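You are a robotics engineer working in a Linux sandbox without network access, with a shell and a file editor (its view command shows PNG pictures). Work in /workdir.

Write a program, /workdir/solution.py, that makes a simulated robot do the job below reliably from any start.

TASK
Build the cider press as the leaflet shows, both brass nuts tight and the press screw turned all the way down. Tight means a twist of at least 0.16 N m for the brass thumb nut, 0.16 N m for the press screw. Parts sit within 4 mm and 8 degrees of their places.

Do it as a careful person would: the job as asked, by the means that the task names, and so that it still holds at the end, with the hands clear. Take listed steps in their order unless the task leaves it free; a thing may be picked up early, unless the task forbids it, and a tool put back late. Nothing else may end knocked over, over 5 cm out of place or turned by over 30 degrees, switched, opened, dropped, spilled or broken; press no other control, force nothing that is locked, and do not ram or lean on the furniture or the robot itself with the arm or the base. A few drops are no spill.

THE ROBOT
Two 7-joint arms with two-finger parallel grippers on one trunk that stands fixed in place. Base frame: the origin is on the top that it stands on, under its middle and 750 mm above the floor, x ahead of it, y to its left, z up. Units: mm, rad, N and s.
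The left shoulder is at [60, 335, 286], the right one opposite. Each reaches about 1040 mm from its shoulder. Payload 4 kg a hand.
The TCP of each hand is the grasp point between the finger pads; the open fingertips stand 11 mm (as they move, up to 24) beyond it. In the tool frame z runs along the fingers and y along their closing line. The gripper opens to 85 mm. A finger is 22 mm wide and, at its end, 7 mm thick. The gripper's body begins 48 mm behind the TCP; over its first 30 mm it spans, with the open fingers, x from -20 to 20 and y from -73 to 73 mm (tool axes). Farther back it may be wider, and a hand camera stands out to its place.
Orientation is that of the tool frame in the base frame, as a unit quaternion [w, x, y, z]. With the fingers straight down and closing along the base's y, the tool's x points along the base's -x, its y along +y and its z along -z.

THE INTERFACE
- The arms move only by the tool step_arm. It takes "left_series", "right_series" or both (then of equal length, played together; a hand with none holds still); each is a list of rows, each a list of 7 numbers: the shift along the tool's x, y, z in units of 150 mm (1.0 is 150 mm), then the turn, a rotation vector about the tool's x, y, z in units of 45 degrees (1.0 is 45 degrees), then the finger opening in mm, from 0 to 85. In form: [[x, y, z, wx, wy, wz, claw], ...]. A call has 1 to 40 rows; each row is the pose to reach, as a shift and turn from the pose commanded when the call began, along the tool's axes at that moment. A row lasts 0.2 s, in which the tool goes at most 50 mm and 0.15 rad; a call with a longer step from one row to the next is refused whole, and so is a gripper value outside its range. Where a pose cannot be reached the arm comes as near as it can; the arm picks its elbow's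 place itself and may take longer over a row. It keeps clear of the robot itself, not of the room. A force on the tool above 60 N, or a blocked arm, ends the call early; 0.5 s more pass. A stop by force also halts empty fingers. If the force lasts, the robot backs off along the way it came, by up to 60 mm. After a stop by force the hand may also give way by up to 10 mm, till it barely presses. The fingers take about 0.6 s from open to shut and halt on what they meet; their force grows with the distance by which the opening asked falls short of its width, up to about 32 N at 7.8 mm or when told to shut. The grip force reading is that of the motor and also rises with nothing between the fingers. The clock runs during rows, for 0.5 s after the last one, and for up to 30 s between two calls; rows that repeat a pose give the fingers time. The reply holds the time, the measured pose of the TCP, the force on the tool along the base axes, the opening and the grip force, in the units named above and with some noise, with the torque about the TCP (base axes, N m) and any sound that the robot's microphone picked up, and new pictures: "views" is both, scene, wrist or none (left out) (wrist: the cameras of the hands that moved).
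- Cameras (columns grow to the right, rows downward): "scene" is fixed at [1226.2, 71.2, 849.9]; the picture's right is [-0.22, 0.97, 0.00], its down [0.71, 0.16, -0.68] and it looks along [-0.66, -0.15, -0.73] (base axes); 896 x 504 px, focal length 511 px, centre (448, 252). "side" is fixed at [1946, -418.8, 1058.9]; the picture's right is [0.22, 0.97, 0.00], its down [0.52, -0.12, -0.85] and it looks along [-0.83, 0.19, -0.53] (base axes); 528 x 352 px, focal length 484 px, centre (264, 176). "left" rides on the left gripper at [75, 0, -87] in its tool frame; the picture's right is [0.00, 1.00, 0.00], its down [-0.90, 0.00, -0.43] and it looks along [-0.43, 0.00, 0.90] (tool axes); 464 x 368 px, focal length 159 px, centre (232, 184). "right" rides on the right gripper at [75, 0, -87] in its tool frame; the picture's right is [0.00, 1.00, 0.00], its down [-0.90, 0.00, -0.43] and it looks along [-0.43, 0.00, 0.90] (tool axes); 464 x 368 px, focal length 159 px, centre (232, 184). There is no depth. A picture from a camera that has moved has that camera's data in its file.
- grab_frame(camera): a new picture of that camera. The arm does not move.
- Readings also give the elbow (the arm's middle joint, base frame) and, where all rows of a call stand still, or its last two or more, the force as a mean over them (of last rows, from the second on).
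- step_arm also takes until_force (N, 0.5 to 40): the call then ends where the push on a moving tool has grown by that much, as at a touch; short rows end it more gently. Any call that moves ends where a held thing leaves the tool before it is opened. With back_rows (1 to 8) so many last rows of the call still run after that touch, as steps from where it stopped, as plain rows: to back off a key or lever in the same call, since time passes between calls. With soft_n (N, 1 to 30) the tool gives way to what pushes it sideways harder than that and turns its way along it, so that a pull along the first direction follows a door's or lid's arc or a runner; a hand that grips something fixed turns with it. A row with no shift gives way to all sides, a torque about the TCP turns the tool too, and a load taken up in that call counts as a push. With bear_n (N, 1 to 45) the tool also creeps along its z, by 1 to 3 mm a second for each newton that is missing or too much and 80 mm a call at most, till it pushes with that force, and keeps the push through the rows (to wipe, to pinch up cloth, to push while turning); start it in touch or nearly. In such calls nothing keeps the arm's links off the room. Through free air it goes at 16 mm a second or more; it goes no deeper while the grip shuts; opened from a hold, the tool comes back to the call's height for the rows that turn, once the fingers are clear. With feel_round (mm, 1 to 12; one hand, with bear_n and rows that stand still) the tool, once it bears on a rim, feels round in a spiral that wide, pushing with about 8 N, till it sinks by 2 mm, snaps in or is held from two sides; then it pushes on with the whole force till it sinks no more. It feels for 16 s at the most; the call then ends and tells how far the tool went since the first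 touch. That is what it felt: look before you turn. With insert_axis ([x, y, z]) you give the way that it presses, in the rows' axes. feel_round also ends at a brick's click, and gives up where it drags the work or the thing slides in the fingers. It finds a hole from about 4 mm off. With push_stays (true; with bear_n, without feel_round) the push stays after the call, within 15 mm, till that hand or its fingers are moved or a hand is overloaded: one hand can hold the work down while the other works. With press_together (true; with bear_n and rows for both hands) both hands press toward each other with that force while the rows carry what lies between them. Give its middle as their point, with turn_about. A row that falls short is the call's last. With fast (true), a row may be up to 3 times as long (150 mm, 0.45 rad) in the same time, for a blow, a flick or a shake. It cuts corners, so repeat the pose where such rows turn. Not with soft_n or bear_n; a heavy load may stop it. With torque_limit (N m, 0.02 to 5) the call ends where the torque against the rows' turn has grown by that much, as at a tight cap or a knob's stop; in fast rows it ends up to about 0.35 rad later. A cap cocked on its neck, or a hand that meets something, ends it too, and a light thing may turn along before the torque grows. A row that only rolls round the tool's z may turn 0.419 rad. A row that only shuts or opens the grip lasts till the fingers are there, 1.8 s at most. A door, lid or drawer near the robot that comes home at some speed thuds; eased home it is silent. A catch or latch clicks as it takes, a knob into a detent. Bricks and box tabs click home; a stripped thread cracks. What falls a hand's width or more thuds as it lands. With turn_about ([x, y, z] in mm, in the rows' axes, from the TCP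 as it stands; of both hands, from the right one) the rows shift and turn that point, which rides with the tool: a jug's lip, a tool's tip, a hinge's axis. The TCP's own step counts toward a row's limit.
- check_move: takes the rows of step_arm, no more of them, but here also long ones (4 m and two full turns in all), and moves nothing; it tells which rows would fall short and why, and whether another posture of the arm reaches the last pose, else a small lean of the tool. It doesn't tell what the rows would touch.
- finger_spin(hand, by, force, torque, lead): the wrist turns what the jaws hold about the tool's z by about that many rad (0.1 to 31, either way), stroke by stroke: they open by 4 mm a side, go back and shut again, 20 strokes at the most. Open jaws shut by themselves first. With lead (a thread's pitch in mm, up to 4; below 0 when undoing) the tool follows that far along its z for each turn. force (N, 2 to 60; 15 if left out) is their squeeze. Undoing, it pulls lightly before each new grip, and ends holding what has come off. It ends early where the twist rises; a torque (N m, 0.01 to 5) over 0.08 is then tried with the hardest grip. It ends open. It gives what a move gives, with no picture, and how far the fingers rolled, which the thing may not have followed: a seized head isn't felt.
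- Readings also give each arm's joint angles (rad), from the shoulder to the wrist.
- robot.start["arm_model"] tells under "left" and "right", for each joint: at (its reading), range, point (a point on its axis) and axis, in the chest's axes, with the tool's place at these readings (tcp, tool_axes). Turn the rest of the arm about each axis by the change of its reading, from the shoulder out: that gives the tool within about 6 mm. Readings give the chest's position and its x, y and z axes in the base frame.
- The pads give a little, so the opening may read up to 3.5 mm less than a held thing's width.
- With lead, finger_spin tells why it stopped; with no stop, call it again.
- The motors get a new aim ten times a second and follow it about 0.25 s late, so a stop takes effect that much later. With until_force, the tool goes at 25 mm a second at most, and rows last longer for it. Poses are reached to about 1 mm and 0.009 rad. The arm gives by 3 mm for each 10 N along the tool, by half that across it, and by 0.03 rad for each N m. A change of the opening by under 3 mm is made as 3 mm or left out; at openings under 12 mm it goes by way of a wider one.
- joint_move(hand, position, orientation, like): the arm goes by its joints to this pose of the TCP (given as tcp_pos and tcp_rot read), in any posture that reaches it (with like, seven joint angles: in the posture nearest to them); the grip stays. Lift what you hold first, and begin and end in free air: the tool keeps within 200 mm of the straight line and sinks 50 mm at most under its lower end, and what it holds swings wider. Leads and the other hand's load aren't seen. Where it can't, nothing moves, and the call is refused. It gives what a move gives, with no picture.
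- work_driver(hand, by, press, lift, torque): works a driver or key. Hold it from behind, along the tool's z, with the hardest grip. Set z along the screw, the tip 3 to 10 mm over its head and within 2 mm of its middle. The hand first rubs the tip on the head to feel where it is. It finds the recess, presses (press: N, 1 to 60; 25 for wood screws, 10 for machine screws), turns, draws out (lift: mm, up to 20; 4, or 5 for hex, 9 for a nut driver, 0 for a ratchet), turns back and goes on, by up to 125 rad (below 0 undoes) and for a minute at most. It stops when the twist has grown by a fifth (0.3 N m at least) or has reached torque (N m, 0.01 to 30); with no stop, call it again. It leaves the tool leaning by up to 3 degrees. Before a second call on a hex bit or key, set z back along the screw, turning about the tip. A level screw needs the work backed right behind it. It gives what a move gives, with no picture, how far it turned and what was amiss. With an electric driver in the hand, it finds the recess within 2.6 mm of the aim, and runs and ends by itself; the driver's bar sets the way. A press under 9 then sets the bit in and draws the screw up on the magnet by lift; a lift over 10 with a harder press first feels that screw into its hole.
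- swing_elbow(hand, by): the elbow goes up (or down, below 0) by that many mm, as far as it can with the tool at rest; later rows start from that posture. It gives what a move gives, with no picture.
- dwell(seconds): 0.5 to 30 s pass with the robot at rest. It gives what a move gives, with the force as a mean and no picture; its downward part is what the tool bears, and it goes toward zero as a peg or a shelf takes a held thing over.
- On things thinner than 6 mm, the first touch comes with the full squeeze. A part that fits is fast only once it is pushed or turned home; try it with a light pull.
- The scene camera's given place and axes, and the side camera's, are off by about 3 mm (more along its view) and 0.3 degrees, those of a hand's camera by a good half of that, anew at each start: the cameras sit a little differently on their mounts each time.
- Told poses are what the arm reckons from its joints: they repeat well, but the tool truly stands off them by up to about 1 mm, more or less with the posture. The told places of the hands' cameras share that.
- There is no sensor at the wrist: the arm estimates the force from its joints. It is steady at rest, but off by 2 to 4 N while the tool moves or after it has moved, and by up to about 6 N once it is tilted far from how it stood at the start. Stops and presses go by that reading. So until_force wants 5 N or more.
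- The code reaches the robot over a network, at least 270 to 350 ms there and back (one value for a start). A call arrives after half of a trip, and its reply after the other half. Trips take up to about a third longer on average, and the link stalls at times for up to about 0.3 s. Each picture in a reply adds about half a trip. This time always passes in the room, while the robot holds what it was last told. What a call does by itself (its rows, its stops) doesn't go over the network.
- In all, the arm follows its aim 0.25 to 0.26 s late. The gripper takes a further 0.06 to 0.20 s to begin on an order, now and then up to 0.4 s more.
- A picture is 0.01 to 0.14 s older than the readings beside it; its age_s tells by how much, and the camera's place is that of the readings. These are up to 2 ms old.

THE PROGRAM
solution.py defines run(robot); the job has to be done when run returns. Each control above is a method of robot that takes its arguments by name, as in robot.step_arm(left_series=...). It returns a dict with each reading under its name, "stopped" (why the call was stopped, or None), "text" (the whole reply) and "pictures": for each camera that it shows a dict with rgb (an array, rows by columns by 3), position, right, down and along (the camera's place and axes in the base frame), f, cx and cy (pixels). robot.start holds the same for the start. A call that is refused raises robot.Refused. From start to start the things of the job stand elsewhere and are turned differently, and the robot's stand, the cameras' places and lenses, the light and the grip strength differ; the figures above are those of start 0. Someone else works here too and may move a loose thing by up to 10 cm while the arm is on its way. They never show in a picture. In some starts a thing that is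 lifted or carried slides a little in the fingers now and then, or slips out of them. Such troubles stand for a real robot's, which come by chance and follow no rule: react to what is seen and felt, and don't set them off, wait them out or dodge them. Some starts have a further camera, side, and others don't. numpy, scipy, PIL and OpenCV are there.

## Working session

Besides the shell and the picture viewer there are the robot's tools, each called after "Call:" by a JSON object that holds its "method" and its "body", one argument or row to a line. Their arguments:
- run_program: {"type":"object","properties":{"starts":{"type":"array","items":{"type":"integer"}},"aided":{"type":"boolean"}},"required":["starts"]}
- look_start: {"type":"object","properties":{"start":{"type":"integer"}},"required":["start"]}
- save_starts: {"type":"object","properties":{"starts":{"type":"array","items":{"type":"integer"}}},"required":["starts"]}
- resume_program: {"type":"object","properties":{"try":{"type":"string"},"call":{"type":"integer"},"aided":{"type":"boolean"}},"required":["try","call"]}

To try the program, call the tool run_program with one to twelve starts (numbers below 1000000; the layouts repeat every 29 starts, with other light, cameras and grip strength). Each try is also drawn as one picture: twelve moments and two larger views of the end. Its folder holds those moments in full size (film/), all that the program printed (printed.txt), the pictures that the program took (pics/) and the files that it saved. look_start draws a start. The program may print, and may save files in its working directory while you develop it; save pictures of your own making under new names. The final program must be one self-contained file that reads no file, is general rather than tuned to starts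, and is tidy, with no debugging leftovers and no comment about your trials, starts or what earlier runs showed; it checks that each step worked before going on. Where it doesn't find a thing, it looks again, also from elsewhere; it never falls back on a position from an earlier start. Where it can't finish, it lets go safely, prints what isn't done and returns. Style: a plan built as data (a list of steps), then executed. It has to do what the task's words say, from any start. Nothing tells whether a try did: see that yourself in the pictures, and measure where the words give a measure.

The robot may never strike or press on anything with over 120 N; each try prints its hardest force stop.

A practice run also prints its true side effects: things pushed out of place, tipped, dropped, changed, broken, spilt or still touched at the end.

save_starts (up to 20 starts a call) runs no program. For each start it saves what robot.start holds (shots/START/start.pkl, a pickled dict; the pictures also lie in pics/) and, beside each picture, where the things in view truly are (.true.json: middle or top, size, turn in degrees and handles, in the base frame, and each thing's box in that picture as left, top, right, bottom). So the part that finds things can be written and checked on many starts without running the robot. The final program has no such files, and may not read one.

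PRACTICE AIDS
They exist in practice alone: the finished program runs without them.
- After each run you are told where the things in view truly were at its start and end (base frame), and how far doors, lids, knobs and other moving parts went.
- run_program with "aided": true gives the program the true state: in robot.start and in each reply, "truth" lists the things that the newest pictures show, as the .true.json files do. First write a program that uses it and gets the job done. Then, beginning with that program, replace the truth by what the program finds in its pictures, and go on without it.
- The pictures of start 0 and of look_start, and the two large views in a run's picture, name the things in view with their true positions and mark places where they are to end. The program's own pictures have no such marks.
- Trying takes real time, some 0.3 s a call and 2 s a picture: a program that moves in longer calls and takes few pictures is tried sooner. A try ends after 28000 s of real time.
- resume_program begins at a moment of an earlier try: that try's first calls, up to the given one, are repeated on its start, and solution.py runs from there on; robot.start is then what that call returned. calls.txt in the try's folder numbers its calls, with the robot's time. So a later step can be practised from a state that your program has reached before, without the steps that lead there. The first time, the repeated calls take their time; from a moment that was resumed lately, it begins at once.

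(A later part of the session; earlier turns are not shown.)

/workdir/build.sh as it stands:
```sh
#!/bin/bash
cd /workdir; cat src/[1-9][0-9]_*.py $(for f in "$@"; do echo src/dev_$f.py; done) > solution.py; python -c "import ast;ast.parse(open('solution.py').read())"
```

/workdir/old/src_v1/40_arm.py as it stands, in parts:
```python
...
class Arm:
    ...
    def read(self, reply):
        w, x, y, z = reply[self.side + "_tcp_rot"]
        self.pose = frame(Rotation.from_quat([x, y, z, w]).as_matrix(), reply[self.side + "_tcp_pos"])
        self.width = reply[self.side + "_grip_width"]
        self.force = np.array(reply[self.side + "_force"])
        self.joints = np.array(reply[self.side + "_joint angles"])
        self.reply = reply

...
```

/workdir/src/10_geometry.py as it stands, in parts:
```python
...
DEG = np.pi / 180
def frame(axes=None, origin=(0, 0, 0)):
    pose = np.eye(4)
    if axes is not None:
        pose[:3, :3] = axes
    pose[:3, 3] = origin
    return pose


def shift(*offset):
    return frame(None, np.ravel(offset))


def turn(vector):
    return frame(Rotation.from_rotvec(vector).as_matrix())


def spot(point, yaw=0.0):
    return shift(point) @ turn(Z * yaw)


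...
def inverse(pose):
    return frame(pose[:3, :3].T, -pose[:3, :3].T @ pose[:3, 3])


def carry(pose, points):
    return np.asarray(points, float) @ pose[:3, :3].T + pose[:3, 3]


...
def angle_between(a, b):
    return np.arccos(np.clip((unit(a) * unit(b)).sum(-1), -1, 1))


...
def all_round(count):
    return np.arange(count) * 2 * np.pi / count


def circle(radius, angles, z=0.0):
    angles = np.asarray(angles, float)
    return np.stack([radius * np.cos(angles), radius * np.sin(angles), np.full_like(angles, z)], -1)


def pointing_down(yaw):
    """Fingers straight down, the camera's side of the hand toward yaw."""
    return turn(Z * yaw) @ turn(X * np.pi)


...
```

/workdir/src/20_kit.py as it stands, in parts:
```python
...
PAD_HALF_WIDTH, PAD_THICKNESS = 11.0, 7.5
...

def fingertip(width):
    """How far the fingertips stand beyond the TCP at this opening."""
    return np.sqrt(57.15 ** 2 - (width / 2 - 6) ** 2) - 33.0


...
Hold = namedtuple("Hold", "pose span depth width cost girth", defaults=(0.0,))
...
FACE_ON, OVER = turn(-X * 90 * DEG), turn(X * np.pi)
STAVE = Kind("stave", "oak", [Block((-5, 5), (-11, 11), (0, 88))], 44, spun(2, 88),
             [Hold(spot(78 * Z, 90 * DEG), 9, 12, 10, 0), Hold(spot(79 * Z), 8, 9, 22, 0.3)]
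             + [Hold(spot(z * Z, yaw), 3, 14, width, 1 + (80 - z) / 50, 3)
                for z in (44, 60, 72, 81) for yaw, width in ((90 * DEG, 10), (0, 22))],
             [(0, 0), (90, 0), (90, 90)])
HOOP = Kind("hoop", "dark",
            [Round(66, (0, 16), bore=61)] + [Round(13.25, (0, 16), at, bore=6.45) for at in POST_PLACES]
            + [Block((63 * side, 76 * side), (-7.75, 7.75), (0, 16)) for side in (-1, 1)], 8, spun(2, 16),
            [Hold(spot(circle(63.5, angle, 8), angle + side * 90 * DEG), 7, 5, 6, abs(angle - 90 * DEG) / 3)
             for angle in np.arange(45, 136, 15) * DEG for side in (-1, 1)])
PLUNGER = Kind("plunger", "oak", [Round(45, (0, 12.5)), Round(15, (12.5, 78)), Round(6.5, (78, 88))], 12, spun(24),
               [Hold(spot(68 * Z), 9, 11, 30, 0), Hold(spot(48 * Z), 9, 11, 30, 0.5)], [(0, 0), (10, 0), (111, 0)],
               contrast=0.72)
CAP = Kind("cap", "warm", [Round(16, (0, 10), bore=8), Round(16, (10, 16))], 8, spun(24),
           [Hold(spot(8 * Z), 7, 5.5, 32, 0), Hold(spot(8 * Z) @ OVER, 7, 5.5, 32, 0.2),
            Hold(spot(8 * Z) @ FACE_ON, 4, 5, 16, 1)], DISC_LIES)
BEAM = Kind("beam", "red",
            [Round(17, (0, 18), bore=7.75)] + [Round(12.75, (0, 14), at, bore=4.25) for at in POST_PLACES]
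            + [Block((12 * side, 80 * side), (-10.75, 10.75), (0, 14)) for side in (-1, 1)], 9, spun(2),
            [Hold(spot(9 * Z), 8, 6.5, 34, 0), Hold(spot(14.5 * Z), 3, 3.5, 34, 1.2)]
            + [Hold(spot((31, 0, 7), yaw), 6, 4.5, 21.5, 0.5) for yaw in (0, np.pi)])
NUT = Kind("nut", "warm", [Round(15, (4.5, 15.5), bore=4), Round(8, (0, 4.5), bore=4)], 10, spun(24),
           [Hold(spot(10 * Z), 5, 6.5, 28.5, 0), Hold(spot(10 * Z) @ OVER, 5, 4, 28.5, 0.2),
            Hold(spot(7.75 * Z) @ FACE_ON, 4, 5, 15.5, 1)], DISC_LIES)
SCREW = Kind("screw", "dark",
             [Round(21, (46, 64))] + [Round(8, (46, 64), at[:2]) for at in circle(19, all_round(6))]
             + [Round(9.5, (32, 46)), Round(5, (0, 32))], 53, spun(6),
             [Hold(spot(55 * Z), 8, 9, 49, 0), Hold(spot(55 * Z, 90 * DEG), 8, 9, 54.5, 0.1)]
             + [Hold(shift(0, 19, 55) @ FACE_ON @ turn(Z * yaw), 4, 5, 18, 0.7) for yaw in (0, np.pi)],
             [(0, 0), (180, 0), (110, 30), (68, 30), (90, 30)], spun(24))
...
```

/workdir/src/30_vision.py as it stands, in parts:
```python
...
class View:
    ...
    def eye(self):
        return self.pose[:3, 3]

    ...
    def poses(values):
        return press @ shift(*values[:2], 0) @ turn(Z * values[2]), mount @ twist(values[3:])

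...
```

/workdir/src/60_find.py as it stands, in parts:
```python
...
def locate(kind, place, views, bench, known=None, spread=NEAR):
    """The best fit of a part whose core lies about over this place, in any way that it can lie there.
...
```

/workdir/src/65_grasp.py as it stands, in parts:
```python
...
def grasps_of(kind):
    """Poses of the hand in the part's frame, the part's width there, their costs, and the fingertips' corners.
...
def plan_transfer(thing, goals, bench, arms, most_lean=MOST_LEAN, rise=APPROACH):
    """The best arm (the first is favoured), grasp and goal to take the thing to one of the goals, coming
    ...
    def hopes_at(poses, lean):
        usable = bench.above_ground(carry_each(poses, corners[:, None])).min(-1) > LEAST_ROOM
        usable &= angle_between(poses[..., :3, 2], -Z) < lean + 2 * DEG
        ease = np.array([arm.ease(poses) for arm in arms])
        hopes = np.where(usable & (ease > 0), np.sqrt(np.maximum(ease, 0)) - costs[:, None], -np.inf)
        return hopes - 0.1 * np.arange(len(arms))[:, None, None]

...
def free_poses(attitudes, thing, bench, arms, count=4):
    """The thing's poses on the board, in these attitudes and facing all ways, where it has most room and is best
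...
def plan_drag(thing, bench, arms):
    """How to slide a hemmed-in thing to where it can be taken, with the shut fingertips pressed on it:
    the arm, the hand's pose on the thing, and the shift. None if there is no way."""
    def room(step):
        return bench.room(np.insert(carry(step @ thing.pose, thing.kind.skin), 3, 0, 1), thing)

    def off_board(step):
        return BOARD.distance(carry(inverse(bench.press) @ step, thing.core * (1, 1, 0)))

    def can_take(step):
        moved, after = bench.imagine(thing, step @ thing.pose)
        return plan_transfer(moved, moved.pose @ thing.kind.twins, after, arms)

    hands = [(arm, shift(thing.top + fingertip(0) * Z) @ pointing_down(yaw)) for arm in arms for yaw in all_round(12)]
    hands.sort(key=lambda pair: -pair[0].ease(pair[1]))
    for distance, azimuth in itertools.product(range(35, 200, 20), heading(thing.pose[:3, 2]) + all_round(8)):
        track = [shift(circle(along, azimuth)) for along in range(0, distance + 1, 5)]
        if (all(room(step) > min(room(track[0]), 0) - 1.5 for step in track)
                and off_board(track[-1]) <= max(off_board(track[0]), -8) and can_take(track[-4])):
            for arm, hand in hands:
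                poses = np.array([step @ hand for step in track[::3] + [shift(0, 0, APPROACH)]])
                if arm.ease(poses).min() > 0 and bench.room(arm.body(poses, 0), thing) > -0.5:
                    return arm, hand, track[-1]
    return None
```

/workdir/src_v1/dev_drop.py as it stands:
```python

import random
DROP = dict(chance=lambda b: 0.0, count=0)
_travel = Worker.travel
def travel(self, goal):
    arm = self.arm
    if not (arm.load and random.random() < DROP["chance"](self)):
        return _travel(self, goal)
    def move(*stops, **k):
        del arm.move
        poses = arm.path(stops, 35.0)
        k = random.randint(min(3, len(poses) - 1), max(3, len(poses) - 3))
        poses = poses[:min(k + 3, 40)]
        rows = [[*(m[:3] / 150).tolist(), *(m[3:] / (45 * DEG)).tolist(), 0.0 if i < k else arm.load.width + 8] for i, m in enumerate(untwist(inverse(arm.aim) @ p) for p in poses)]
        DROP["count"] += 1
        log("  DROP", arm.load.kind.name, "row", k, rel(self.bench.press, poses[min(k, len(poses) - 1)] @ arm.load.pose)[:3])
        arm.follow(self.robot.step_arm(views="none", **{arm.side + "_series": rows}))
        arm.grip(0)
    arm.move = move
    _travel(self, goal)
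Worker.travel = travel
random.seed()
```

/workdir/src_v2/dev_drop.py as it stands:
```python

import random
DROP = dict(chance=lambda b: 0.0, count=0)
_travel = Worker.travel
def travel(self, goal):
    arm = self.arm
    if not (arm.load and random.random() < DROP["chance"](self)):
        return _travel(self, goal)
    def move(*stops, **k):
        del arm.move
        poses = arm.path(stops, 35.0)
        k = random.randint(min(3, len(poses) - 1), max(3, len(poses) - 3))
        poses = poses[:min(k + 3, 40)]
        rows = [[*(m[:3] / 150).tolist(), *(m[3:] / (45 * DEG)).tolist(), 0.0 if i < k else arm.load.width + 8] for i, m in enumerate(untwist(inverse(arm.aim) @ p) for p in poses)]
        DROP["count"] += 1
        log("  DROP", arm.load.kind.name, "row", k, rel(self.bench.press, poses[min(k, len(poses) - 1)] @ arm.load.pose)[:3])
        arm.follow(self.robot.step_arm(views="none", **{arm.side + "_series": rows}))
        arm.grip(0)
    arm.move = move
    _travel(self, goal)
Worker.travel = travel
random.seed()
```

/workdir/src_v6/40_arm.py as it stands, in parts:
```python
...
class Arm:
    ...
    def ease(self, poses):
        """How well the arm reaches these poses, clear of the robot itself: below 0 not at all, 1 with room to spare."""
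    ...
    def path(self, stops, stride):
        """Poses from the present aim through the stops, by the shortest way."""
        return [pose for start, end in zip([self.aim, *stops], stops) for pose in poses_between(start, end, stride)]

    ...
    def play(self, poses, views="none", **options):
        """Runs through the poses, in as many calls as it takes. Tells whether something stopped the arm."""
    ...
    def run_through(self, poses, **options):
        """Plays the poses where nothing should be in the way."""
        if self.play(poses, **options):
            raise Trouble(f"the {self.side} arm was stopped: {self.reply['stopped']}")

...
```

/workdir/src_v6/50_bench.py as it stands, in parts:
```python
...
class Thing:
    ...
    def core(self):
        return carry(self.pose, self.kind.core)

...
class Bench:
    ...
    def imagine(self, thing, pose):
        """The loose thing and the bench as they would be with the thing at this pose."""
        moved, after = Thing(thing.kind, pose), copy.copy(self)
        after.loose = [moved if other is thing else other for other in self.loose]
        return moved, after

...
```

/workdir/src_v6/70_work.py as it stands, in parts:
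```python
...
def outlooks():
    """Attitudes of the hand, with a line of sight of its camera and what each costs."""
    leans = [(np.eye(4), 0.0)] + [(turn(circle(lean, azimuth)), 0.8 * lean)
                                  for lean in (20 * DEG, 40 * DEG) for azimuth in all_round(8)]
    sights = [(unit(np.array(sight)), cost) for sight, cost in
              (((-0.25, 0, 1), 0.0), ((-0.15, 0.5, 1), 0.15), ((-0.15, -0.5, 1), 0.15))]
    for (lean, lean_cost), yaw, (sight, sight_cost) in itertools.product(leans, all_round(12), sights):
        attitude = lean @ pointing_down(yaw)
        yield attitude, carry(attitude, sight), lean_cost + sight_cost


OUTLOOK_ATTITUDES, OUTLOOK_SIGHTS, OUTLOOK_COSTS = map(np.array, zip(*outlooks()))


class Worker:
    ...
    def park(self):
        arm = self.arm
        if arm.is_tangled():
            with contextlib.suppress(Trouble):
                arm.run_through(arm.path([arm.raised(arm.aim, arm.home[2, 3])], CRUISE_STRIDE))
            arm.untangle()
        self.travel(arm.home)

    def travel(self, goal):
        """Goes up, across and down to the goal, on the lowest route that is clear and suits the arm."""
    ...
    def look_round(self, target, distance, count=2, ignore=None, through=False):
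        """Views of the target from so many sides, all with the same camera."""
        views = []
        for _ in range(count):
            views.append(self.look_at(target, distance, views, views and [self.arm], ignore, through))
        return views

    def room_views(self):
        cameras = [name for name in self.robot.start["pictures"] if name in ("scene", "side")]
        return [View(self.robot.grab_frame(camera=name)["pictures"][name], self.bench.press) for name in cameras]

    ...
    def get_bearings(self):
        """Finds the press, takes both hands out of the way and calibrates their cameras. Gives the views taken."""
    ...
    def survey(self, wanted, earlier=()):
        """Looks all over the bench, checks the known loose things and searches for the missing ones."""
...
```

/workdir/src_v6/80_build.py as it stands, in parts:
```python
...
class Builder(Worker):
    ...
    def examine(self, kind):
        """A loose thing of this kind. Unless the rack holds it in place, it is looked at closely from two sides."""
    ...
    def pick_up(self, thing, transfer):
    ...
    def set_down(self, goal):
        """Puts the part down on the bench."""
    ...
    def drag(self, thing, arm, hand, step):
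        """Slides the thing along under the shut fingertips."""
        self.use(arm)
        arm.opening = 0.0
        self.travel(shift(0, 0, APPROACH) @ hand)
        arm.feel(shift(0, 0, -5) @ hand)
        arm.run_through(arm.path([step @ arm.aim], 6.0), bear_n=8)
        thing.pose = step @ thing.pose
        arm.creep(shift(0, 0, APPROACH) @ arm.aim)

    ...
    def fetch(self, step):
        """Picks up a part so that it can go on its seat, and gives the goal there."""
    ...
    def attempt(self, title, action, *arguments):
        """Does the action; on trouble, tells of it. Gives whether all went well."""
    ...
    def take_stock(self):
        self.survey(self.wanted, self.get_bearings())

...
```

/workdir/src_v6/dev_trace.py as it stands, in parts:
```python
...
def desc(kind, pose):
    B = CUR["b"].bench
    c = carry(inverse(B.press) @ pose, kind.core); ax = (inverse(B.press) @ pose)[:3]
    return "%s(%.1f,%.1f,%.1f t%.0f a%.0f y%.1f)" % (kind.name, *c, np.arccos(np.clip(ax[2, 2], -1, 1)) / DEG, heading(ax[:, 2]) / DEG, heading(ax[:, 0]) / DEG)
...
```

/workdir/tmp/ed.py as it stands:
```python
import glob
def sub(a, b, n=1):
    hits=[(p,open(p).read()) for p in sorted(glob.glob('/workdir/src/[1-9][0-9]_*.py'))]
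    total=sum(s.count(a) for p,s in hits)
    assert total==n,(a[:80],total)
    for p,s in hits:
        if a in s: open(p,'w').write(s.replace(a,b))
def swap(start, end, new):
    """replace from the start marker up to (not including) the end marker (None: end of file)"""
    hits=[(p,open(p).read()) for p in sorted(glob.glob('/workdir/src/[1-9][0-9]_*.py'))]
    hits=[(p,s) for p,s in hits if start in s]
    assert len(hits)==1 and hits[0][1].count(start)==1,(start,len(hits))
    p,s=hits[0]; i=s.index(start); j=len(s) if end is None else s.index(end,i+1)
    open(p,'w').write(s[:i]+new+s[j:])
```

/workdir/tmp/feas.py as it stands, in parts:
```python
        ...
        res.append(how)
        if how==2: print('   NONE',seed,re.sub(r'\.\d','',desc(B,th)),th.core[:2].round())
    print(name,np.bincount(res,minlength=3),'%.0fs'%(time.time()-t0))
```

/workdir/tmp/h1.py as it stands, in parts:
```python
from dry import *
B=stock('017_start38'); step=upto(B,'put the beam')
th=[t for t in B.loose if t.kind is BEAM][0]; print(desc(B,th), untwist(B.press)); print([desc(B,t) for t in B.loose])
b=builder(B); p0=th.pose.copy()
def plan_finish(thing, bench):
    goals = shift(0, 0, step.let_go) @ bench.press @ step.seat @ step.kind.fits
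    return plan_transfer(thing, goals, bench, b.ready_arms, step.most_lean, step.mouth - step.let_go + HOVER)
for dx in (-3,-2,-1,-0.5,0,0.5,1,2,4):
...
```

```bash
cd /workdir/tmp && cat > e10.py <<'EOF'
from ed import *
sub('''

def fingertip(width):''','''HAND_LEANS = [np.zeros(3), *circle(20 * DEG, all_round(8)), *circle(40 * DEG, all_round(8))]
HAND_ATTITUDES = [turn(lean) @ pointing_down(yaw) for lean in HAND_LEANS for yaw in all_round(12)]


def lean_of(poses):
    return angle_between(poses[..., :3, 2], -Z)


def fingertip(width):''')
sub('usable &= angle_between(poses[..., :3, 2], -Z) < lean','usable &= lean_of(poses) < lean')
swap('    leans = [(np.eye(4), 0.0)] +','    sights = [(unit','')
swap('    for (lean, lean_cost), yaw,','\n\nOUTLOOK_ATT','''    for attitude, (sight, cost) in itertools.product(HAND_ATTITUDES, sights):
        yield attitude, carry(attitude, sight), cost + 0.8 * lean_of(attitude)
''')
swap('    hands = [(arm, shift(thing.top','    for distance, azimuth in','''    def touching(attitude):
        lowest = -np.sign(attitude[2, :2].round(2)) * (PAD_HALF_WIDTH, PAD_THICKNESS)
        return shift(thing.top) @ attitude @ inverse(shift(*lowest, fingertip(0)))

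    hands = [(arm, hand) for arm in arms for hand in map(touching, HAND_ATTITUDES) if arm.ease(hand) > 0]
    hands.sort(key=lambda pair: 2 * lean_of(pair[1]) - pair[0].ease(pair[1]))
''')
sub('''        arm.run_through(arm.path([step @ arm.aim], 6.0), bear_n=8)
''','''        pressed = shift(0, 0, -2.5) @ arm.aim
        arm.play(arm.path([pressed, step @ pressed], 6.0), until_force=30)
''')
sub('''            [Hold(spot(9 * Z), 8, 6.5, 34, 0), Hold(spot(14.5 * Z), 3, 3.5, 34, 1.2)]
''','''            [Hold(spot(9 * Z), 8, 6.5, 34, 0), Hold(spot(14.5 * Z), 3, 3.5, 34, 1.2)]
            + [Hold(spot(9 * Z, yaw * DEG), 8, 6.5, 34, 0.8) for yaw in (-15, 15)]
''')
EOF
python e10.py; python - <<'EOF'
s=open('feas.py').read()
s=s.replace("th.core[:2].round())","th.core[:2].round(),(lambda t,d:(d and (d[0].side,round(lean_of(d[1])/DEG),B.press[:3,:3].T@d[2][:3,3]),round(time.time()-t)))(time.time(),plan_drag(th,B,b.arms)))")
open('feas.py','w').write(s)
EOF
(OMP_NUM_THREADS=1 timeout 570 python -u feas.py beam 200 > b0.txt 2>&1 &  OMP_NUM_THREADS=1 timeout 570 python -u feas.py screw 120 > b1.txt 2>&1; OMP_NUM_THREADS=1 python h1.py >> b1.txt; wait); cat b0.txt b1.txt | cut -c1-300
```

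```text
   NONE 3 beam(116,-172,9 t0 a0 y0) [724.  78.] (('left', 20, array([-35.  ,   0.05,   0.  ])), 1)
   NONE 11 beam(403,-68,17 t8 a0 y51) [818. 317.] (('left', 20, array([-0., 55.,  0.])), 1)
   NONE 108 beam(444,-110,9 t0 a0 y-119) [913. 353.] (None, 2)
   NONE 119 beam(421,-54,17 t8 a90 y34) [821. 270.] (None, 2)
   NONE 125 beam(410,-160,16 t28 a-90 y1) [887. 188.] (('left', 40, array([-55.,  -0.,   0.])), 1)
   NONE 151 beam(342,-180,9 t0 a0 y-1) [854. 194.] (None, 3)
   NONE 159 beam(379,-137,18 t0 a0 y40) [850. 181.] (None, 2)
   NONE 173 beam(-80,142,15 t28 a90 y1) [363. 161.] (('right', 0, array([-75.,  -0.,   0.])), 3)
   NONE 178 beam(395,-140,18 t0 a0 y-169) [899. 297.] (None, 2)
   NONE 189 beam(434,-125,17 t8 a-45 y7) [880. 230.] (('left', 40, array([-24.75, -24.75,   0.  ])), 0)
beam [186   4  10] 258s
   NONE 1 screw(441,-70,24 t90 a-58 y32) [847. 343.] (None, 3)
   NONE 13 screw(434,-39,24 t90 a-48 y41) [855. 396.] (None, 3)
   NONE 98 screw(402,-142,30 t72 a69 y43) [905. 301.] (None, 2)
   NONE 101 screw(420,-75,24 t90 a-37 y53) [835. 324.] (None, 2)
screw [80 36  4] 155s
beam(429.5,-98.3,9.0 t0 a124 y90.0) [484.02  81.73   0.     0.     0.     0.79]
['beam(429.5,-98.3,9.0 t0 a124 y90.0)', 'screw(-172.4,-98.7,33.9 t89 a83 y171.8)', 'nut(312.0,-111.1,19.0 t0 a-34 y-89.9)', 'nut(105.5,-164.3,14.1 t52 a-87 y-89.7)']
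-3 (np.float64(34.0), np.float64(48.0), array([-7.5 ,  0.  , 19.04]), np.float64(47.00000018392145), np.float64(-1.4117309669779223)) 3.0
-2 (np.float64(34.0), np.float64(48.0), array([-7.5 ,  0.  , 19.04]), np.float64(47.00000018392145), np.float64(-1.3409137487948262)) 3.1
-1 (np.float64(21.5), np.float64(28.5), array([23.5 ,  0.  , 10.54]), np.float64(47.00000018392145), np.float64(-1.11775910573684)) 2.3
-0.5 (np.float64(21.5), np.float64(28.5), array([23.5 ,  0.  , 10.54]), np.float64(47.00000018392145), np.float64(-1.11775910573684)) 2.0
0 (np.float64(21.5), np.float64(30.5), array([23.5 ,  0.  , 10.54]), np.float64(47.00000018392145), np.float64(-1.0552559012163845)) 2.0
0.5 (np.float64(21.5), np.float64(30.5), array([23.5 ,  0.  , 10.54]), np.float64(47.00000018392145), np.float64(-0.9334317719968114)) 1.1
1 (np.float64(21.5), np.float64(30.5), array([23.5 ,  0.  , 10.54]), np.float64(47.00000018392145), np.float64(-0.8735623744365559)) 1.0
2 (np.float64(21.5), np.float64(30.5), array([23.5 ,  0.  , 10.54]), np.float64(47.00000018392145), np.float64(-0.8735623744365559)) 2.2
4 (np.float64(34.0), np.float64(48.0), array([-6.57,  0.  , 12.17]), np.float64(40.00000018395117), np.float64(-0.6835303341793291)) 2.0
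```

```bash
cd /workdir/tmp && cat > ends.py <<'EOF'
import sys,glob,os
from PIL import Image,ImageDraw
ims=[]
for d in sorted(glob.glob('/workdir/runs/%s_*'%sys.argv[1])):
    f=Image.open(d+'/film.png').convert('RGB'); a=f.crop((0,620,640,980))
    last=sorted([p for p in glob.glob(d+'/pics/*.png') if 'left' in p or 'right' in p],key=lambda p:int(os.path.basename(p).split('_')[0]))[-1]
    b=Image.open(last).convert('RGB').crop((112,40,352,280)).resize((360,360),Image.LANCZOS)
    im=Image.new('RGB',(820,360)); im.paste(a.crop((130,0,590,360)),(0,0)); im.paste(b,(460,0)); ImageDraw.Draw(im).text((4,4),os.path.basename(d),fill=(255,255,0)); ims.append(im)
S=Image.new('RGB',(1640,360*((len(ims)+1)//2)))
for i,im in enumerate(ims): S.paste(im,(820*(i%2),360*(i//2)))
S.save('/workdir/tmp/a.png')
EOF
python ends.py 034; ls ../runs/034_start87; grep -c finger_spin ../runs/034_*/calls.txt; tail -12 ../runs/034_start87/calls.txt | cut -c1-250
```

```text
calls.txt
film
film.png
pics
printed.txt
solution.py
../runs/034_start87/calls.txt:9
../runs/034_start91/calls.txt:9
../runs/034_start93/calls.txt:9
../runs/034_start94/calls.txt:9
../runs/034_start96/calls.txt:0
../runs/034_start97/calls.txt:9
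538 1800.8 s step_arm
539 1801.9 s step_arm
540 1804.7 s step_arm
541 1806.7 s step_arm
542 1808.2 s step_arm
543 1871.8 s finger_spin
544 1931.8 s finger_spin
545 1996.5 s finger_spin
546 1999.1 s step_arm
547 2000.1 s step_arm
548 2004.0 s step_arm
549 2006.2 s step_arm
```

View /workdir/tmp/a.png

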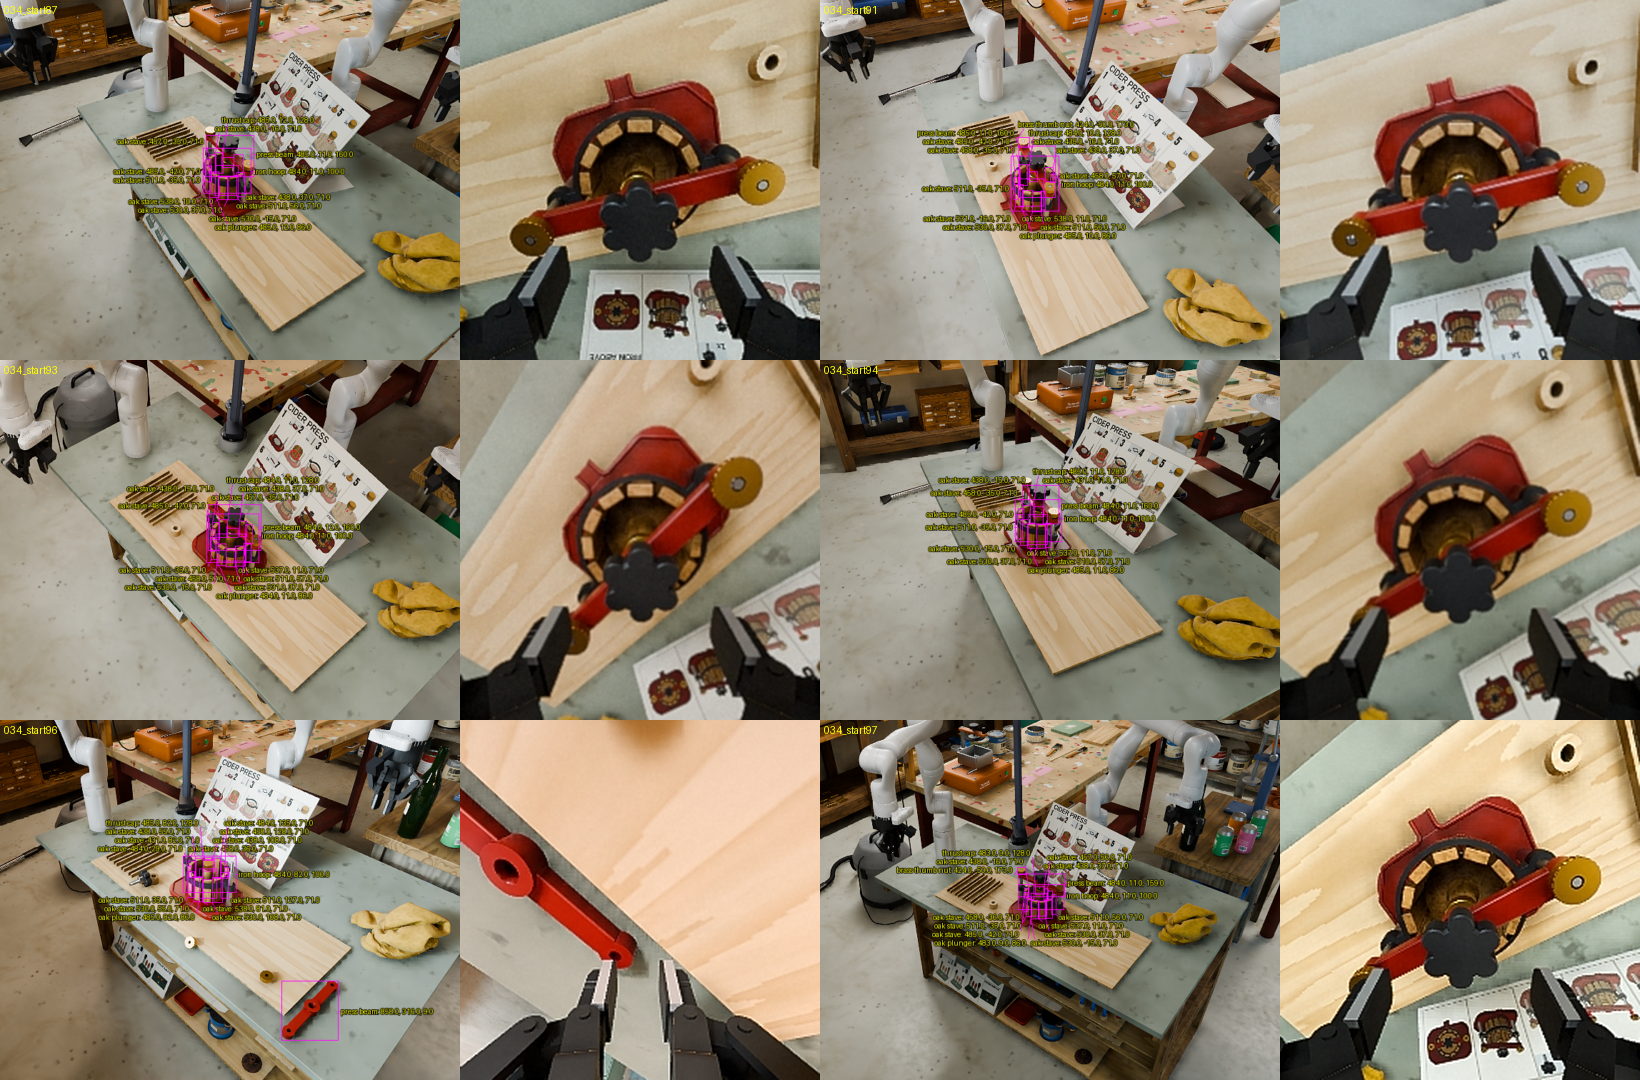

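```bash
cd /workdir && cat > src/dev_beam.py <<'EOF'

def move_to(b, thing, attitudes):
    goals = np.array([pose @ twin for pose in free_poses(attitudes, thing, b.bench, b.arms, 2) for twin in thing.kind.twins])
    tr = plan_transfer(thing, goals, b.bench, b.ready_arms)
    if not tr: return log("NO WAY")
    b.pick_up(thing, tr); b.set_down(tr.goal)
    return b.examine(thing.kind)
def trial(b):
    b.get_bearings(); B = b.bench
    far = b.room_views()
    if B.press[1, 3] > 50:
        V = b.look_round(carry(B.press, (430, -97, 9)), 200, 3); B.loose.append(Thing(BEAM, locate(BEAM, carry(B.press, (430, -97, 9)), V, B).pose))
        for k, p in ((HOOP, (264, 52, 9)), (NUT, (312, -110, 9)), (NUT, (106, -164, 9)), (CAP, (44, -147, 9)), (PLUNGER, (-165, 65, 9)), (PLUNGER, (-172, -90, 9))): B.loose.append(Thing(k, B.press @ shift(p)))
        holds = list(BEAM.holds); thing = b.examine(BEAM)
        BEAM.holds = [holds[1]]; grasps_of.cache_clear()
        tr = plan_transfer(thing, B.press @ shift(265, -55, 9) @ BEAM.twins, B, b.ready_arms)
        b.pick_up(thing, tr); b.travel(b.arm.home); b.set_down(tr.goal); thing = b.examine(BEAM)
        BEAM.holds = holds; grasps_of.cache_clear()
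        every = list(HAND_ATTITUDES)
        for lean in (40, 20, 0):
            HAND_ATTITUDES[:] = [a for a in every if abs(lean_of(a) / DEG - lean) < 1]
            b.drag(thing, *plan_drag(thing, B, b.ready_arms)); log("expected", desc(BEAM, thing.pose), b.arm.reply["stopped"]); thing = b.examine(BEAM)
        BEAM.holds = holds[2:4]; grasps_of.cache_clear()
        tr = plan_transfer(thing, B.press @ shift(265, -55, 9) @ BEAM.twins, B, b.ready_arms)
        b.pick_up(thing, tr); b.set_down(tr.goal); thing = b.examine(BEAM)
    else:
        b.survey(b.wanted)
        thing = move_to(b, b.examine(CAP), CAP.on_side)
        over = [shift(0, 0, 16) @ OVER]
        def plan_finish(thing, bench):
            return plan_transfer(thing, np.array([pose @ twin for pose in goals for twin in CAP.twins]), bench, b.ready_arms)
        goals = list(free_poses(over, thing, B, b.arms, 4))
        for _ in range(3):
            tr = plan_finish(thing, B)
            if tr: break
            for pose in free_poses(CAP.on_side, thing, B, b.arms, 2):
                t = plan_finish(*B.imagine(thing, pose)) and plan_transfer(thing, pose @ CAP.twins, B, b.ready_arms)
                if t:
                    b.pick_up(thing, t); b.set_down(t.goal); thing = b.examine(CAP); break
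        b.pick_up(thing, tr); b.set_down(tr.goal)
        log("NOW UPSIDE DOWN"); B.lost.append(B.loose.pop(0)); b.survey(b.wanted)
        step = next(s for s in b.to_do if s.kind is CAP)
        goal = b.fetch(step); log("FETCHED")
        b.set_down(frame(goal[:3, :3], goals[0][:3, 3] - 16 * Z)); b.examine(CAP)
    b.park()
EOF
./build.sh common trace beam
```

```text
(no output)
```

Call:
{"method": "run_program", "body": {
  "starts": [96,94]
}}

```text
start 96: the program ran to its end; ended at 313 s after 128 calls; force stops 0; side effects: none; picture: runs/035_start96/film.png
truly, at the start (base frame, mm): oak stave middle [283.0, -233.0, 53.0], turned 45.0 degrees; oak stave middle [313.0, -204.0, 53.0], turned 45.0 degrees; oak stave middle [342.0, -174.0, 53.0], turned 45.0 degrees; oak stave middle [372.0, -144.0, 53.0], turned 45.0 degrees; oak stave middle [240.0, -191.0, 53.0], turned 45.0 degrees; oak stave middle [270.0, -161.0, 53.0], turned 45.0 degrees; oak stave middle [300.0, -132.0, 53.0], turned 45.0 degrees; oak stave middle [330.0, -102.0, 53.0], turned 45.0 degrees; oak stave middle [198.0, -148.0, 53.0], turned 45.0 degrees; oak stave middle [228.0, -119.0, 53.0], turned 45.0 degrees; oak stave middle [257.0, -89.0, 53.0], turned 45.0 degrees; oak stave middle [287.0, -59.0, 53.0], turned 45.0 degrees; iron hoop middle [635.0, 305.0, 17.0], turned 45.0 degrees; oak plunger middle [322.0, 11.0, 53.0], turned 45.0 degrees; thrust cap middle [620.0, 8.0, 17.0], turned -81.0 degrees; press beam middle [858.0, 316.0, 9.0], turned 135.0 degrees
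truly, at the end (base frame, mm): oak stave middle [283.0, -233.0, 53.0], turned 45.0 degrees; oak stave middle [313.0, -204.0, 53.0], turned 45.0 degrees; oak stave middle [342.0, -174.0, 53.0], turned 45.0 degrees; oak stave middle [372.0, -144.0, 53.0], turned 45.0 degrees; oak stave middle [240.0, -191.0, 53.0], turned 45.0 degrees; oak stave middle [270.0, -161.0, 53.0], turned 45.0 degrees; oak stave middle [300.0, -132.0, 53.0], turned 45.0 degrees; oak stave middle [330.0, -102.0, 53.0], turned 45.0 degrees; oak stave middle [198.0, -148.0, 53.0], turned 45.0 degrees; oak stave middle [228.0, -119.0, 53.0], turned 45.0 degrees; oak stave middle [257.0, -89.0, 53.0], turned 45.0 degrees; oak stave middle [287.0, -59.0, 53.0], turned 45.0 degrees; iron hoop middle [635.0, 305.0, 17.0], turned 45.0 degrees; oak plunger middle [322.0, 11.0, 53.0], turned 45.0 degrees; thrust cap middle [620.0, 8.0, 17.0], turned -81.0 degrees; press beam middle [711.0, 231.0, 18.0], turned -135.0 degrees
Not done: set stave 1; set stave 2

start 94: the program ran to its end; ended at 442 s after 165 calls; force stops 0; side effects: none; picture: runs/035_start94/film.png
truly, at the start (base frame, mm): oak stave middle [283.0, -304.0, 53.0], turned 45.0 degrees; oak stave middle [313.0, -274.0, 53.0], turned 45.0 degrees; oak stave middle [342.0, -245.0, 53.0], turned 45.0 degrees; oak stave middle [372.0, -215.0, 53.0], turned 45.0 degrees; oak stave middle [241.0, -262.0, 53.0], turned 45.0 degrees; oak stave middle [270.0, -232.0, 53.0], turned 45.0 degrees; oak stave middle [300.0, -202.0, 53.0], turned 45.0 degrees; oak stave middle [330.0, -172.0, 53.0], turned 45.0 degrees; oak stave middle [198.0, -219.0, 53.0], turned 45.0 degrees; oak stave middle [228.0, -189.0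, 53.0], turned 45.0 degrees; oak stave middle [257.0, -160.0, 53.0], turned 45.0 degrees; oak stave middle [287.0, -130.0, 53.0], turned 45.0 degrees; iron hoop middle [635.0, 235.0, 17.0], turned 45.0 degrees; oak plunger middle [322.0, -60.0, 53.0], turned 45.0 degrees; thrust cap middle [743.0, 42.0, 15.0], turned 42.0 degrees; press beam middle [716.0, 154.0, 18.0], turned 45.0 degrees
truly, at the end (base frame, mm): oak stave middle [283.0, -304.0, 53.0], turned 45.0 degrees; oak stave middle [313.0, -274.0, 53.0], turned 45.0 degrees; oak stave middle [342.0, -245.0, 53.0], turned 45.0 degrees; oak stave middle [372.0, -215.0, 53.0], turned 45.0 degrees; oak stave middle [241.0, -262.0, 53.0], turned 45.0 degrees; oak stave middle [270.0, -232.0, 53.0], turned 45.0 degrees; oak stave middle [300.0, -202.0, 53.0], turned 45.0 degrees; oak stave middle [330.0, -172.0, 53.0], turned 45.0 degrees; oak stave middle [198.0, -219.0, 53.0], turned 45.0 degrees; oak stave middle [228.0, -189.0, 53.0], turned 45.0 degrees; oak stave middle [257.0, -160.0, 53.0], turned 45.0 degrees; oak stave middle [287.0, -130.0, 53.0], turned 45.0 degrees; iron hoop middle [635.0, 235.0, 17.0], turned 45.0 degrees; oak plunger middle [322.0, -60.0, 53.0], turned 45.0 degrees; thrust cap middle [639.0, 236.0, 25.0], turned 133.0 degrees; press beam middle [716.0, 154.0, 18.0], turned 45.0 degrees
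CRASH AttributeError("'NoneType' object has no attribute 'arm'")
```

```bash
cd /workdir; grep -v "    off" runs/035_start96/log.txt | cut -c1-200;  grep -v "    off" runs/035_start94/log.txt | cut -c1-200 | tail -42
```

```text
FIT left [483.01  81.84   0.     0.     0.   786.58] [-0.01 -1.4  -0.73 -0.82  2.91 -0.32]
FIT right [484.13  81.98   0.     0.     0.   788.49] [-0.42 -1.03 -4.2   2.59 -2.27  0.97]
  locate trial 3 beam(428.4,-99.3,9.0 t0 a-147 y89.8) 0.55 3.6s
  locate examine 2 beam(428.0,-99.3,9.0 t0 a-74 y89.9) 0.59 2.2s
  plan left w34 tip [-7.5   0.   16.94] lean 47/47 ease 1.00/0.93 -> beam(265.0,-55.0,18.0 t0 a0 y-180.0) 0.7s
  take_hold beam sup 0.65 d [ 0.87 -0.22  0.93] [-0.32 -0.    0.3 ] 1
  width 33.9
  see_load beam sup 0.64 d [ 0.49 -0.46 -0.05] [ 0.   -0.27 -0.11] 1
  see_load beam sup 0.64 d [ 0.5  -0.45 -0.05] [ 0.   -0.27 -0.12] 1
  feel touch [265.05 -55.21   8.69] left 5.7 F [-3.3, 1.1, -1.8]
  locate examine 2 beam(264.4,-55.6,18.0 t0 a6 y-179.8) 0.55 2.5s
  drag ('left', array([34.82,  3.55,  0.  ])) 1s
  feel free [258.83 -58.25  48.9 ] left 0.2 F [-3.0, 1.8, 1.2]
expected beam(299.2,-52.1,18.0 t0 a6 y-179.8) None
  locate examine 2 beam(296.0,-51.0,18.0 t0 a-1 y179.8) 0.51 2.6s
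  drag ('left', array([35.  , -0.41,  0.  ])) 0s
  feel free [298.93 -55.34  51.1 ] left 2.2 F [-1.2, 1.6, 3.7]
expected beam(331.0,-51.4,18.0 t0 a-1 y179.8) None
  locate examine 2 beam(331.8,-51.8,18.0 t0 a-159 y-179.3) 0.53 3.0s
  drag ('left', array([-32.7 , -12.48,   0.  ])) 3s
  feel touch [331.82 -51.97  50.6 ] left 4.8 F [-0.4, 1.2, 3.3]
expected beam(299.1,-64.2,18.0 t0 a-159 y-179.3) None
  locate examine 2 beam(325.7,-54.2,18.0 t0 a-17 y0.5) 0.57 2.3s
  plan left w34 tip [ 1.13 -0.3   4.41] lean 10/10 ease 1.00/1.00 -> beam(265.0,-55.0,18.0 t0 a0 y-0.0) 0.6s
  take_hold beam sup 0.54 d [-0.31 -0.64 -0.06] [-0.02 -0.    0.13] 1
  width 32.9
  see_load beam sup 0.59 d [-0.19 -0.21 -0.  ] [ 0.   -0.76 -5.79] 1
  see_load beam sup 0.59 d [-0.19 -0.21 -0.  ] [ 0.   -0.77 -5.79] 1
  feel touch [265.37 -55.48   9.21] left 6.2 F [-0.6, 1.0, 0.3]
  locate examine 2 beam(264.9,-55.1,18.0 t0 a-5 y-0.2) 0.43 3.2s
!! Not done: set stave 1; set stave 2
END #128 697s legs 68 lifts 8 max [ 49.02 999.     0.65   1.51   2.01] min [ -1.39 999.     0.01   0.53   0.01]
cpu 44s mem 239 MB
  see_load cap sup 0.37 d [-0.29  0.02 -0.01] [-0.   -0.41 -0.  ] 1
  see_load cap sup 0.37 d [-0.26  0.01 -0.01] [-0.   -0.41 -0.  ] 1
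  feel touch [262.59  49.68  25.47] left 6.8 F [-0.5, -0.6, 1.5]
  locate examine 2 nut(270.6,50.0,25.6 t42 a-128 y-105.1) 0.27 1.9s
  locate examine 2 cap(268.8,50.4,25.5 t84 a0 y0.2) 0.67 2.2s
  plan none 1.9s 96
  plan left w32 tip [ 6.5  0.  10.2] lean 6/0 ease 1.00/1.00 -> cap(270.0,50.0,24.7 t90 a0 y0.0) 0.2s
  take_hold cap sup 0.60 d [0.23 0.   0.03] [ 0.05  0.   -0.46] 1
  width 32.1
  see_load cap sup 0.45 d [-0.25  0.05 -0.02] [-0.   -0.52  0.  ] 1
  see_load cap sup 0.44 d [-0.26  0.06 -0.02] [-0.   -0.51  0.  ] 1
  feel touch [262.43  49.94  25.75] left 7.0 F [1.6, -0.2, 2.3]
  locate examine 2 nut(270.1,50.0,26.0 t40 a-130 y-106.2) 0.27 2.4s
  locate examine 2 cap(268.1,50.2,25.5 t84 a0 y-82.9) 0.67 3.3s
  plan none 1.6s 96
  plan left w32 tip [ 4.6  4.6 10.2] lean 7/0 ease 1.00/1.00 -> cap(270.0,50.0,24.7 t90 a0 y-90.0) 0.2s
  take_hold cap sup 0.59 d [ 0.27 -0.25  0.04] [ 0.03 -0.02 -0.3 ] 1
  width 32.1
  see_load cap sup 0.44 d [-0.17  0.02 -0.02] [-0.   -0.59  0.  ] 1
  see_load cap sup 0.43 d [-0.19  0.01 -0.02] [-0.   -0.58  0.  ] 1
  feel touch [262.44  49.77  25.82] left 7.1 F [-1.5, -1.0, 0.6]
  locate examine 2 nut(269.9,49.4,25.9 t30 a140 y74.5) 0.24 1.9s
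  locate examine 2 cap(267.7,49.3,25.5 t84 a-0 y-83.3) 0.68 2.3s
Traceback (most recent call last):
  File "solution.py", line 2038, in run
    trial(b)
    ~~~~~^^^
  File "solution.py", line 2084, in trial
    b.pick_up(thing, tr); b.set_down(tr.goal)
    ~~~~~~~~~^^^^^^^^^^^
  File "solution.py", line 1678, in pick_up
    self.take_hold(thing, transfer)
    ~~~~~~~~~~~~~~^^^^^^^^^^^^^^^^^
  File "solution.py", line 1969, in new
    out = old(*a, **k)
  File "solution.py", line 1660, in take_hold
    self.use(transfer.arm)
             ^^^^^^^^^^^^
AttributeError: 'NoneType' object has no attribute 'arm'

END #165 997s legs 87 lifts 4 max [ 25.99 999.     0.93   1.59   1.92] min [-6.94 78.45  0.    0.61  0.06]
cpu 140s mem 361 MB
```

```bash
cd /workdir && cat src/dev_drop.py; for f in runs/0[23][1-8]*/printed.txt; do grep -H -E "slipped|turned in" $f | sed 's/runs\///; s/\/printed.txt//'; done | cut -c1-120
```

```text
import random
DROP = dict(chance=lambda b, kind: 0.0, count=0, row=None, rows=(1, 26))
_pick_up, _play = Builder.pick_up, Arm.play
def pick_up(self, thing, transfer):
    DROP["row"] = random.randint(*DROP["rows"]) if random.random() < DROP["chance"](self, thing.kind) else None
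    _pick_up(self, thing, transfer)
def play(arm, poses, views="none", **options):
    k = DROP["row"]
    if k is None or not arm.load or options.get("until_force") == 7 or len(poses) < 2: return _play(arm, poses, views, **options)
    if k >= len(poses):
        DROP["row"] -= len(poses); return _play(arm, poses, views, **options)
    DROP["row"] = None; DROP["count"] += 1
    poses = poses[:k + 3]
    rows = [[*(m[:3] / 150).tolist(), *(m[3:] / (45 * DEG)).tolist(), 0.0 if i < k else arm.load.width + 8] for i, m in enumerate(untwist(inverse(arm.aim) @ p) for p in poses)]
    log("  DROP", arm.load.kind.name, "row", k, rel(CUR["b"].bench.press, poses[min(k, len(poses) - 1)] @ arm.load.pose)[:3])
    arm.follow(arm.robot.step_arm(views="none", **{arm.side + "_series": rows}))
    arm.grip(0)
Builder.pick_up, Arm.play = pick_up, play
random.seed()
021_start4:set stave 3: the stave slipped out of the fingers
021_start4:set stave 11: the stave slipped out of the fingers
023_start62:put nut 1 on its post: the nut slipped out of the fingers
023_start64:put nut 1 on its post: the nut slipped out of the fingers
023_start64:put nut 1 on its post: the nut slipped out of the fingers
025_start0:set stave 1: the stave slipped out of the fingers
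025_start0:set stave 4: the stave slipped out of the fingers
025_start0:set stave 4: the stave slipped out of the fingers
025_start1:set stave 3: the stave slipped out of the fingers
025_start1:set stave 3: the stave slipped out of the fingers
025_start1:set stave 3: the stave slipped out of the fingers
025_start2:set stave 1: the stave slipped out of the fingers
025_start2:set stave 4: the stave slipped out of the fingers
025_start2:set stave 7: the stave slipped out of the fingers
025_start3:set stave 3: the stave slipped out of the fingers
025_start3:set stave 3: the stave slipped out of the fingers
025_start3:set stave 3: the stave slipped out of the fingers
025_start5:set stave 1: the stave slipped out of the fingers
025_start5:set stave 10: the stave slipped out of the fingers
025_start5:set stave 10: the stave slipped out of the fingers
025_start8:set stave 1: the stave slipped out of the fingers
025_start8:set stave 6: the stave slipped out of the fingers
025_start8:set stave 7: the stave slipped out of the fingers
026_start1:set stave 1: the stave slipped out of the fingers
026_start1:set stave 1: the stave slipped out of the fingers
026_start1:set stave 5: the stave slipped out of the fingers
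026_start10:set stave 5: the stave slipped out of the fingers
026_start10:set stave 5: the stave slipped out of the fingers
026_start10:set stave 6: the stave slipped out of the fingers
026_start3:set stave 1: the stave slipped out of the fingers
026_start3:set stave 3: the stave slipped out of the fingers
026_start3:set stave 6: the stave slipped out of the fingers
026_start5:set stave 3: the stave slipped out of the fingers
026_start5:set stave 4: the stave slipped out of the fingers
026_start5:set stave 7: the stave slipped out of the fingers
026_start8:set stave 1: the stave slipped out of the fingers
026_start8:set stave 1: the stave slipped out of the fingers
026_start8:set stave 3: the stave slipped out of the fingers
026_start9:set stave 5: the stave slipped out of the fingers
026_start9:set stave 9: the stave slipped out of the fingers
026_start9:set stave 9: the stave slipped out of the fingers
027_start12:put the beam on the posts: the beam slipped out of the fingers
027_start12:put the beam on the posts: the beam slipped out of the fingers
027_start23:put nut 1 on: the nut slipped out of the fingers
027_start75:set stave 9: the stave slipped out of the fingers
027_start75:put the screw into the beam: the screw slipped out of the fingers
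028_start14:put nut 1 on: the nut slipped out of the fingers
028_start18:put the screw into the beam: the screw slipped out of the fingers
028_start20:set stave 2: the stave slipped out of the fingers
028_start20:put nut 2 on: the nut slipped out of the fingers
031_start27:put the plunger in: the plunger slipped out of the fingers
031_start27:put nut 2 on: the nut slipped out of the fingers
031_start53:put nut 1 on: the nut slipped out of the fingers
032_start31:put the beam on the posts: the beam slipped out of the fingers
034_start91:put the plunger in: the plunger slipped out of the fingers
034_start97:set stave 3: the stave slipped out of the fingers
034_start97:put nut 2 on: the nut slipped out of the fingers
```

```bash
cd /workdir/tmp && cat > e11.py <<'EOF'
from ed import *
sub('''        arm.play(arm.path([pressed, step @ pressed], 6.0), until_force=30)
''','''        manner = {"until_force": 30} if lean_of(hand) > DEG else {"bear_n": 8}
        arm.play(arm.path([pressed, step @ pressed], 6.0), **manner)
''')
EOF
python e11.py; cd ..; cat > src/dev_parts.py <<'EOF'

DONE = set()
def chance(b, kind):
    if kind in DONE or not CUR.get("go"): return 0.0
    DONE.add(kind)
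    return {HOOP: 0.7, PLUNGER: 0.6, CAP: 0.9, BEAM: 0.6, NUT: 0.0, SCREW: 0.7}[kind]
DROP["chance"] = chance; DROP["rows"] = (3, 16)
def flip_cap(b):
    B = b.bench
    def go(thing, attitudes, count):
        goals = np.array([pose @ twin for pose in free_poses(attitudes, thing, B, b.arms, count) for twin in CAP.twins])
        tr = plan_transfer(thing, goals, B, b.ready_arms, 70 * DEG)
        b.pick_up(thing, tr); b.set_down(tr.goal)
    go(b.examine(CAP), CAP.on_side, 2)
    go(b.examine(CAP), [shift(0, 0, 19) @ turn(Y * 168 * DEG)], 4)
    log("NOW UPSIDE DOWN"); B.lost.append(B.loose.pop(0)); b.survey(b.wanted); DONE.add(CAP)
def trial(b):
    b.take_stock()
    b.to_do = [s for s in b.to_do if s.kind not in (STAVE, NUT) and isinstance(s, Place)]
    CUR["go"] = True
    while b.to_do:
        if b.to_do[0].kind is CAP and b.bench.press[0, 3] > 500:
            CUR["go"] = False
            try: flip_cap(b)
            except Exception: log(traceback.format_exc())
            CUR["go"] = True
        if not any(b.attempt(b.to_do[0].title, action, b.to_do[0]) for action in [b.do] + [b.do_again] * 3): break
        b.to_do.pop(0)
    b.attempt("let go", b.back_out); b.park()
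EOF
./build.sh common trace drop parts
```

```text
(no output)
```

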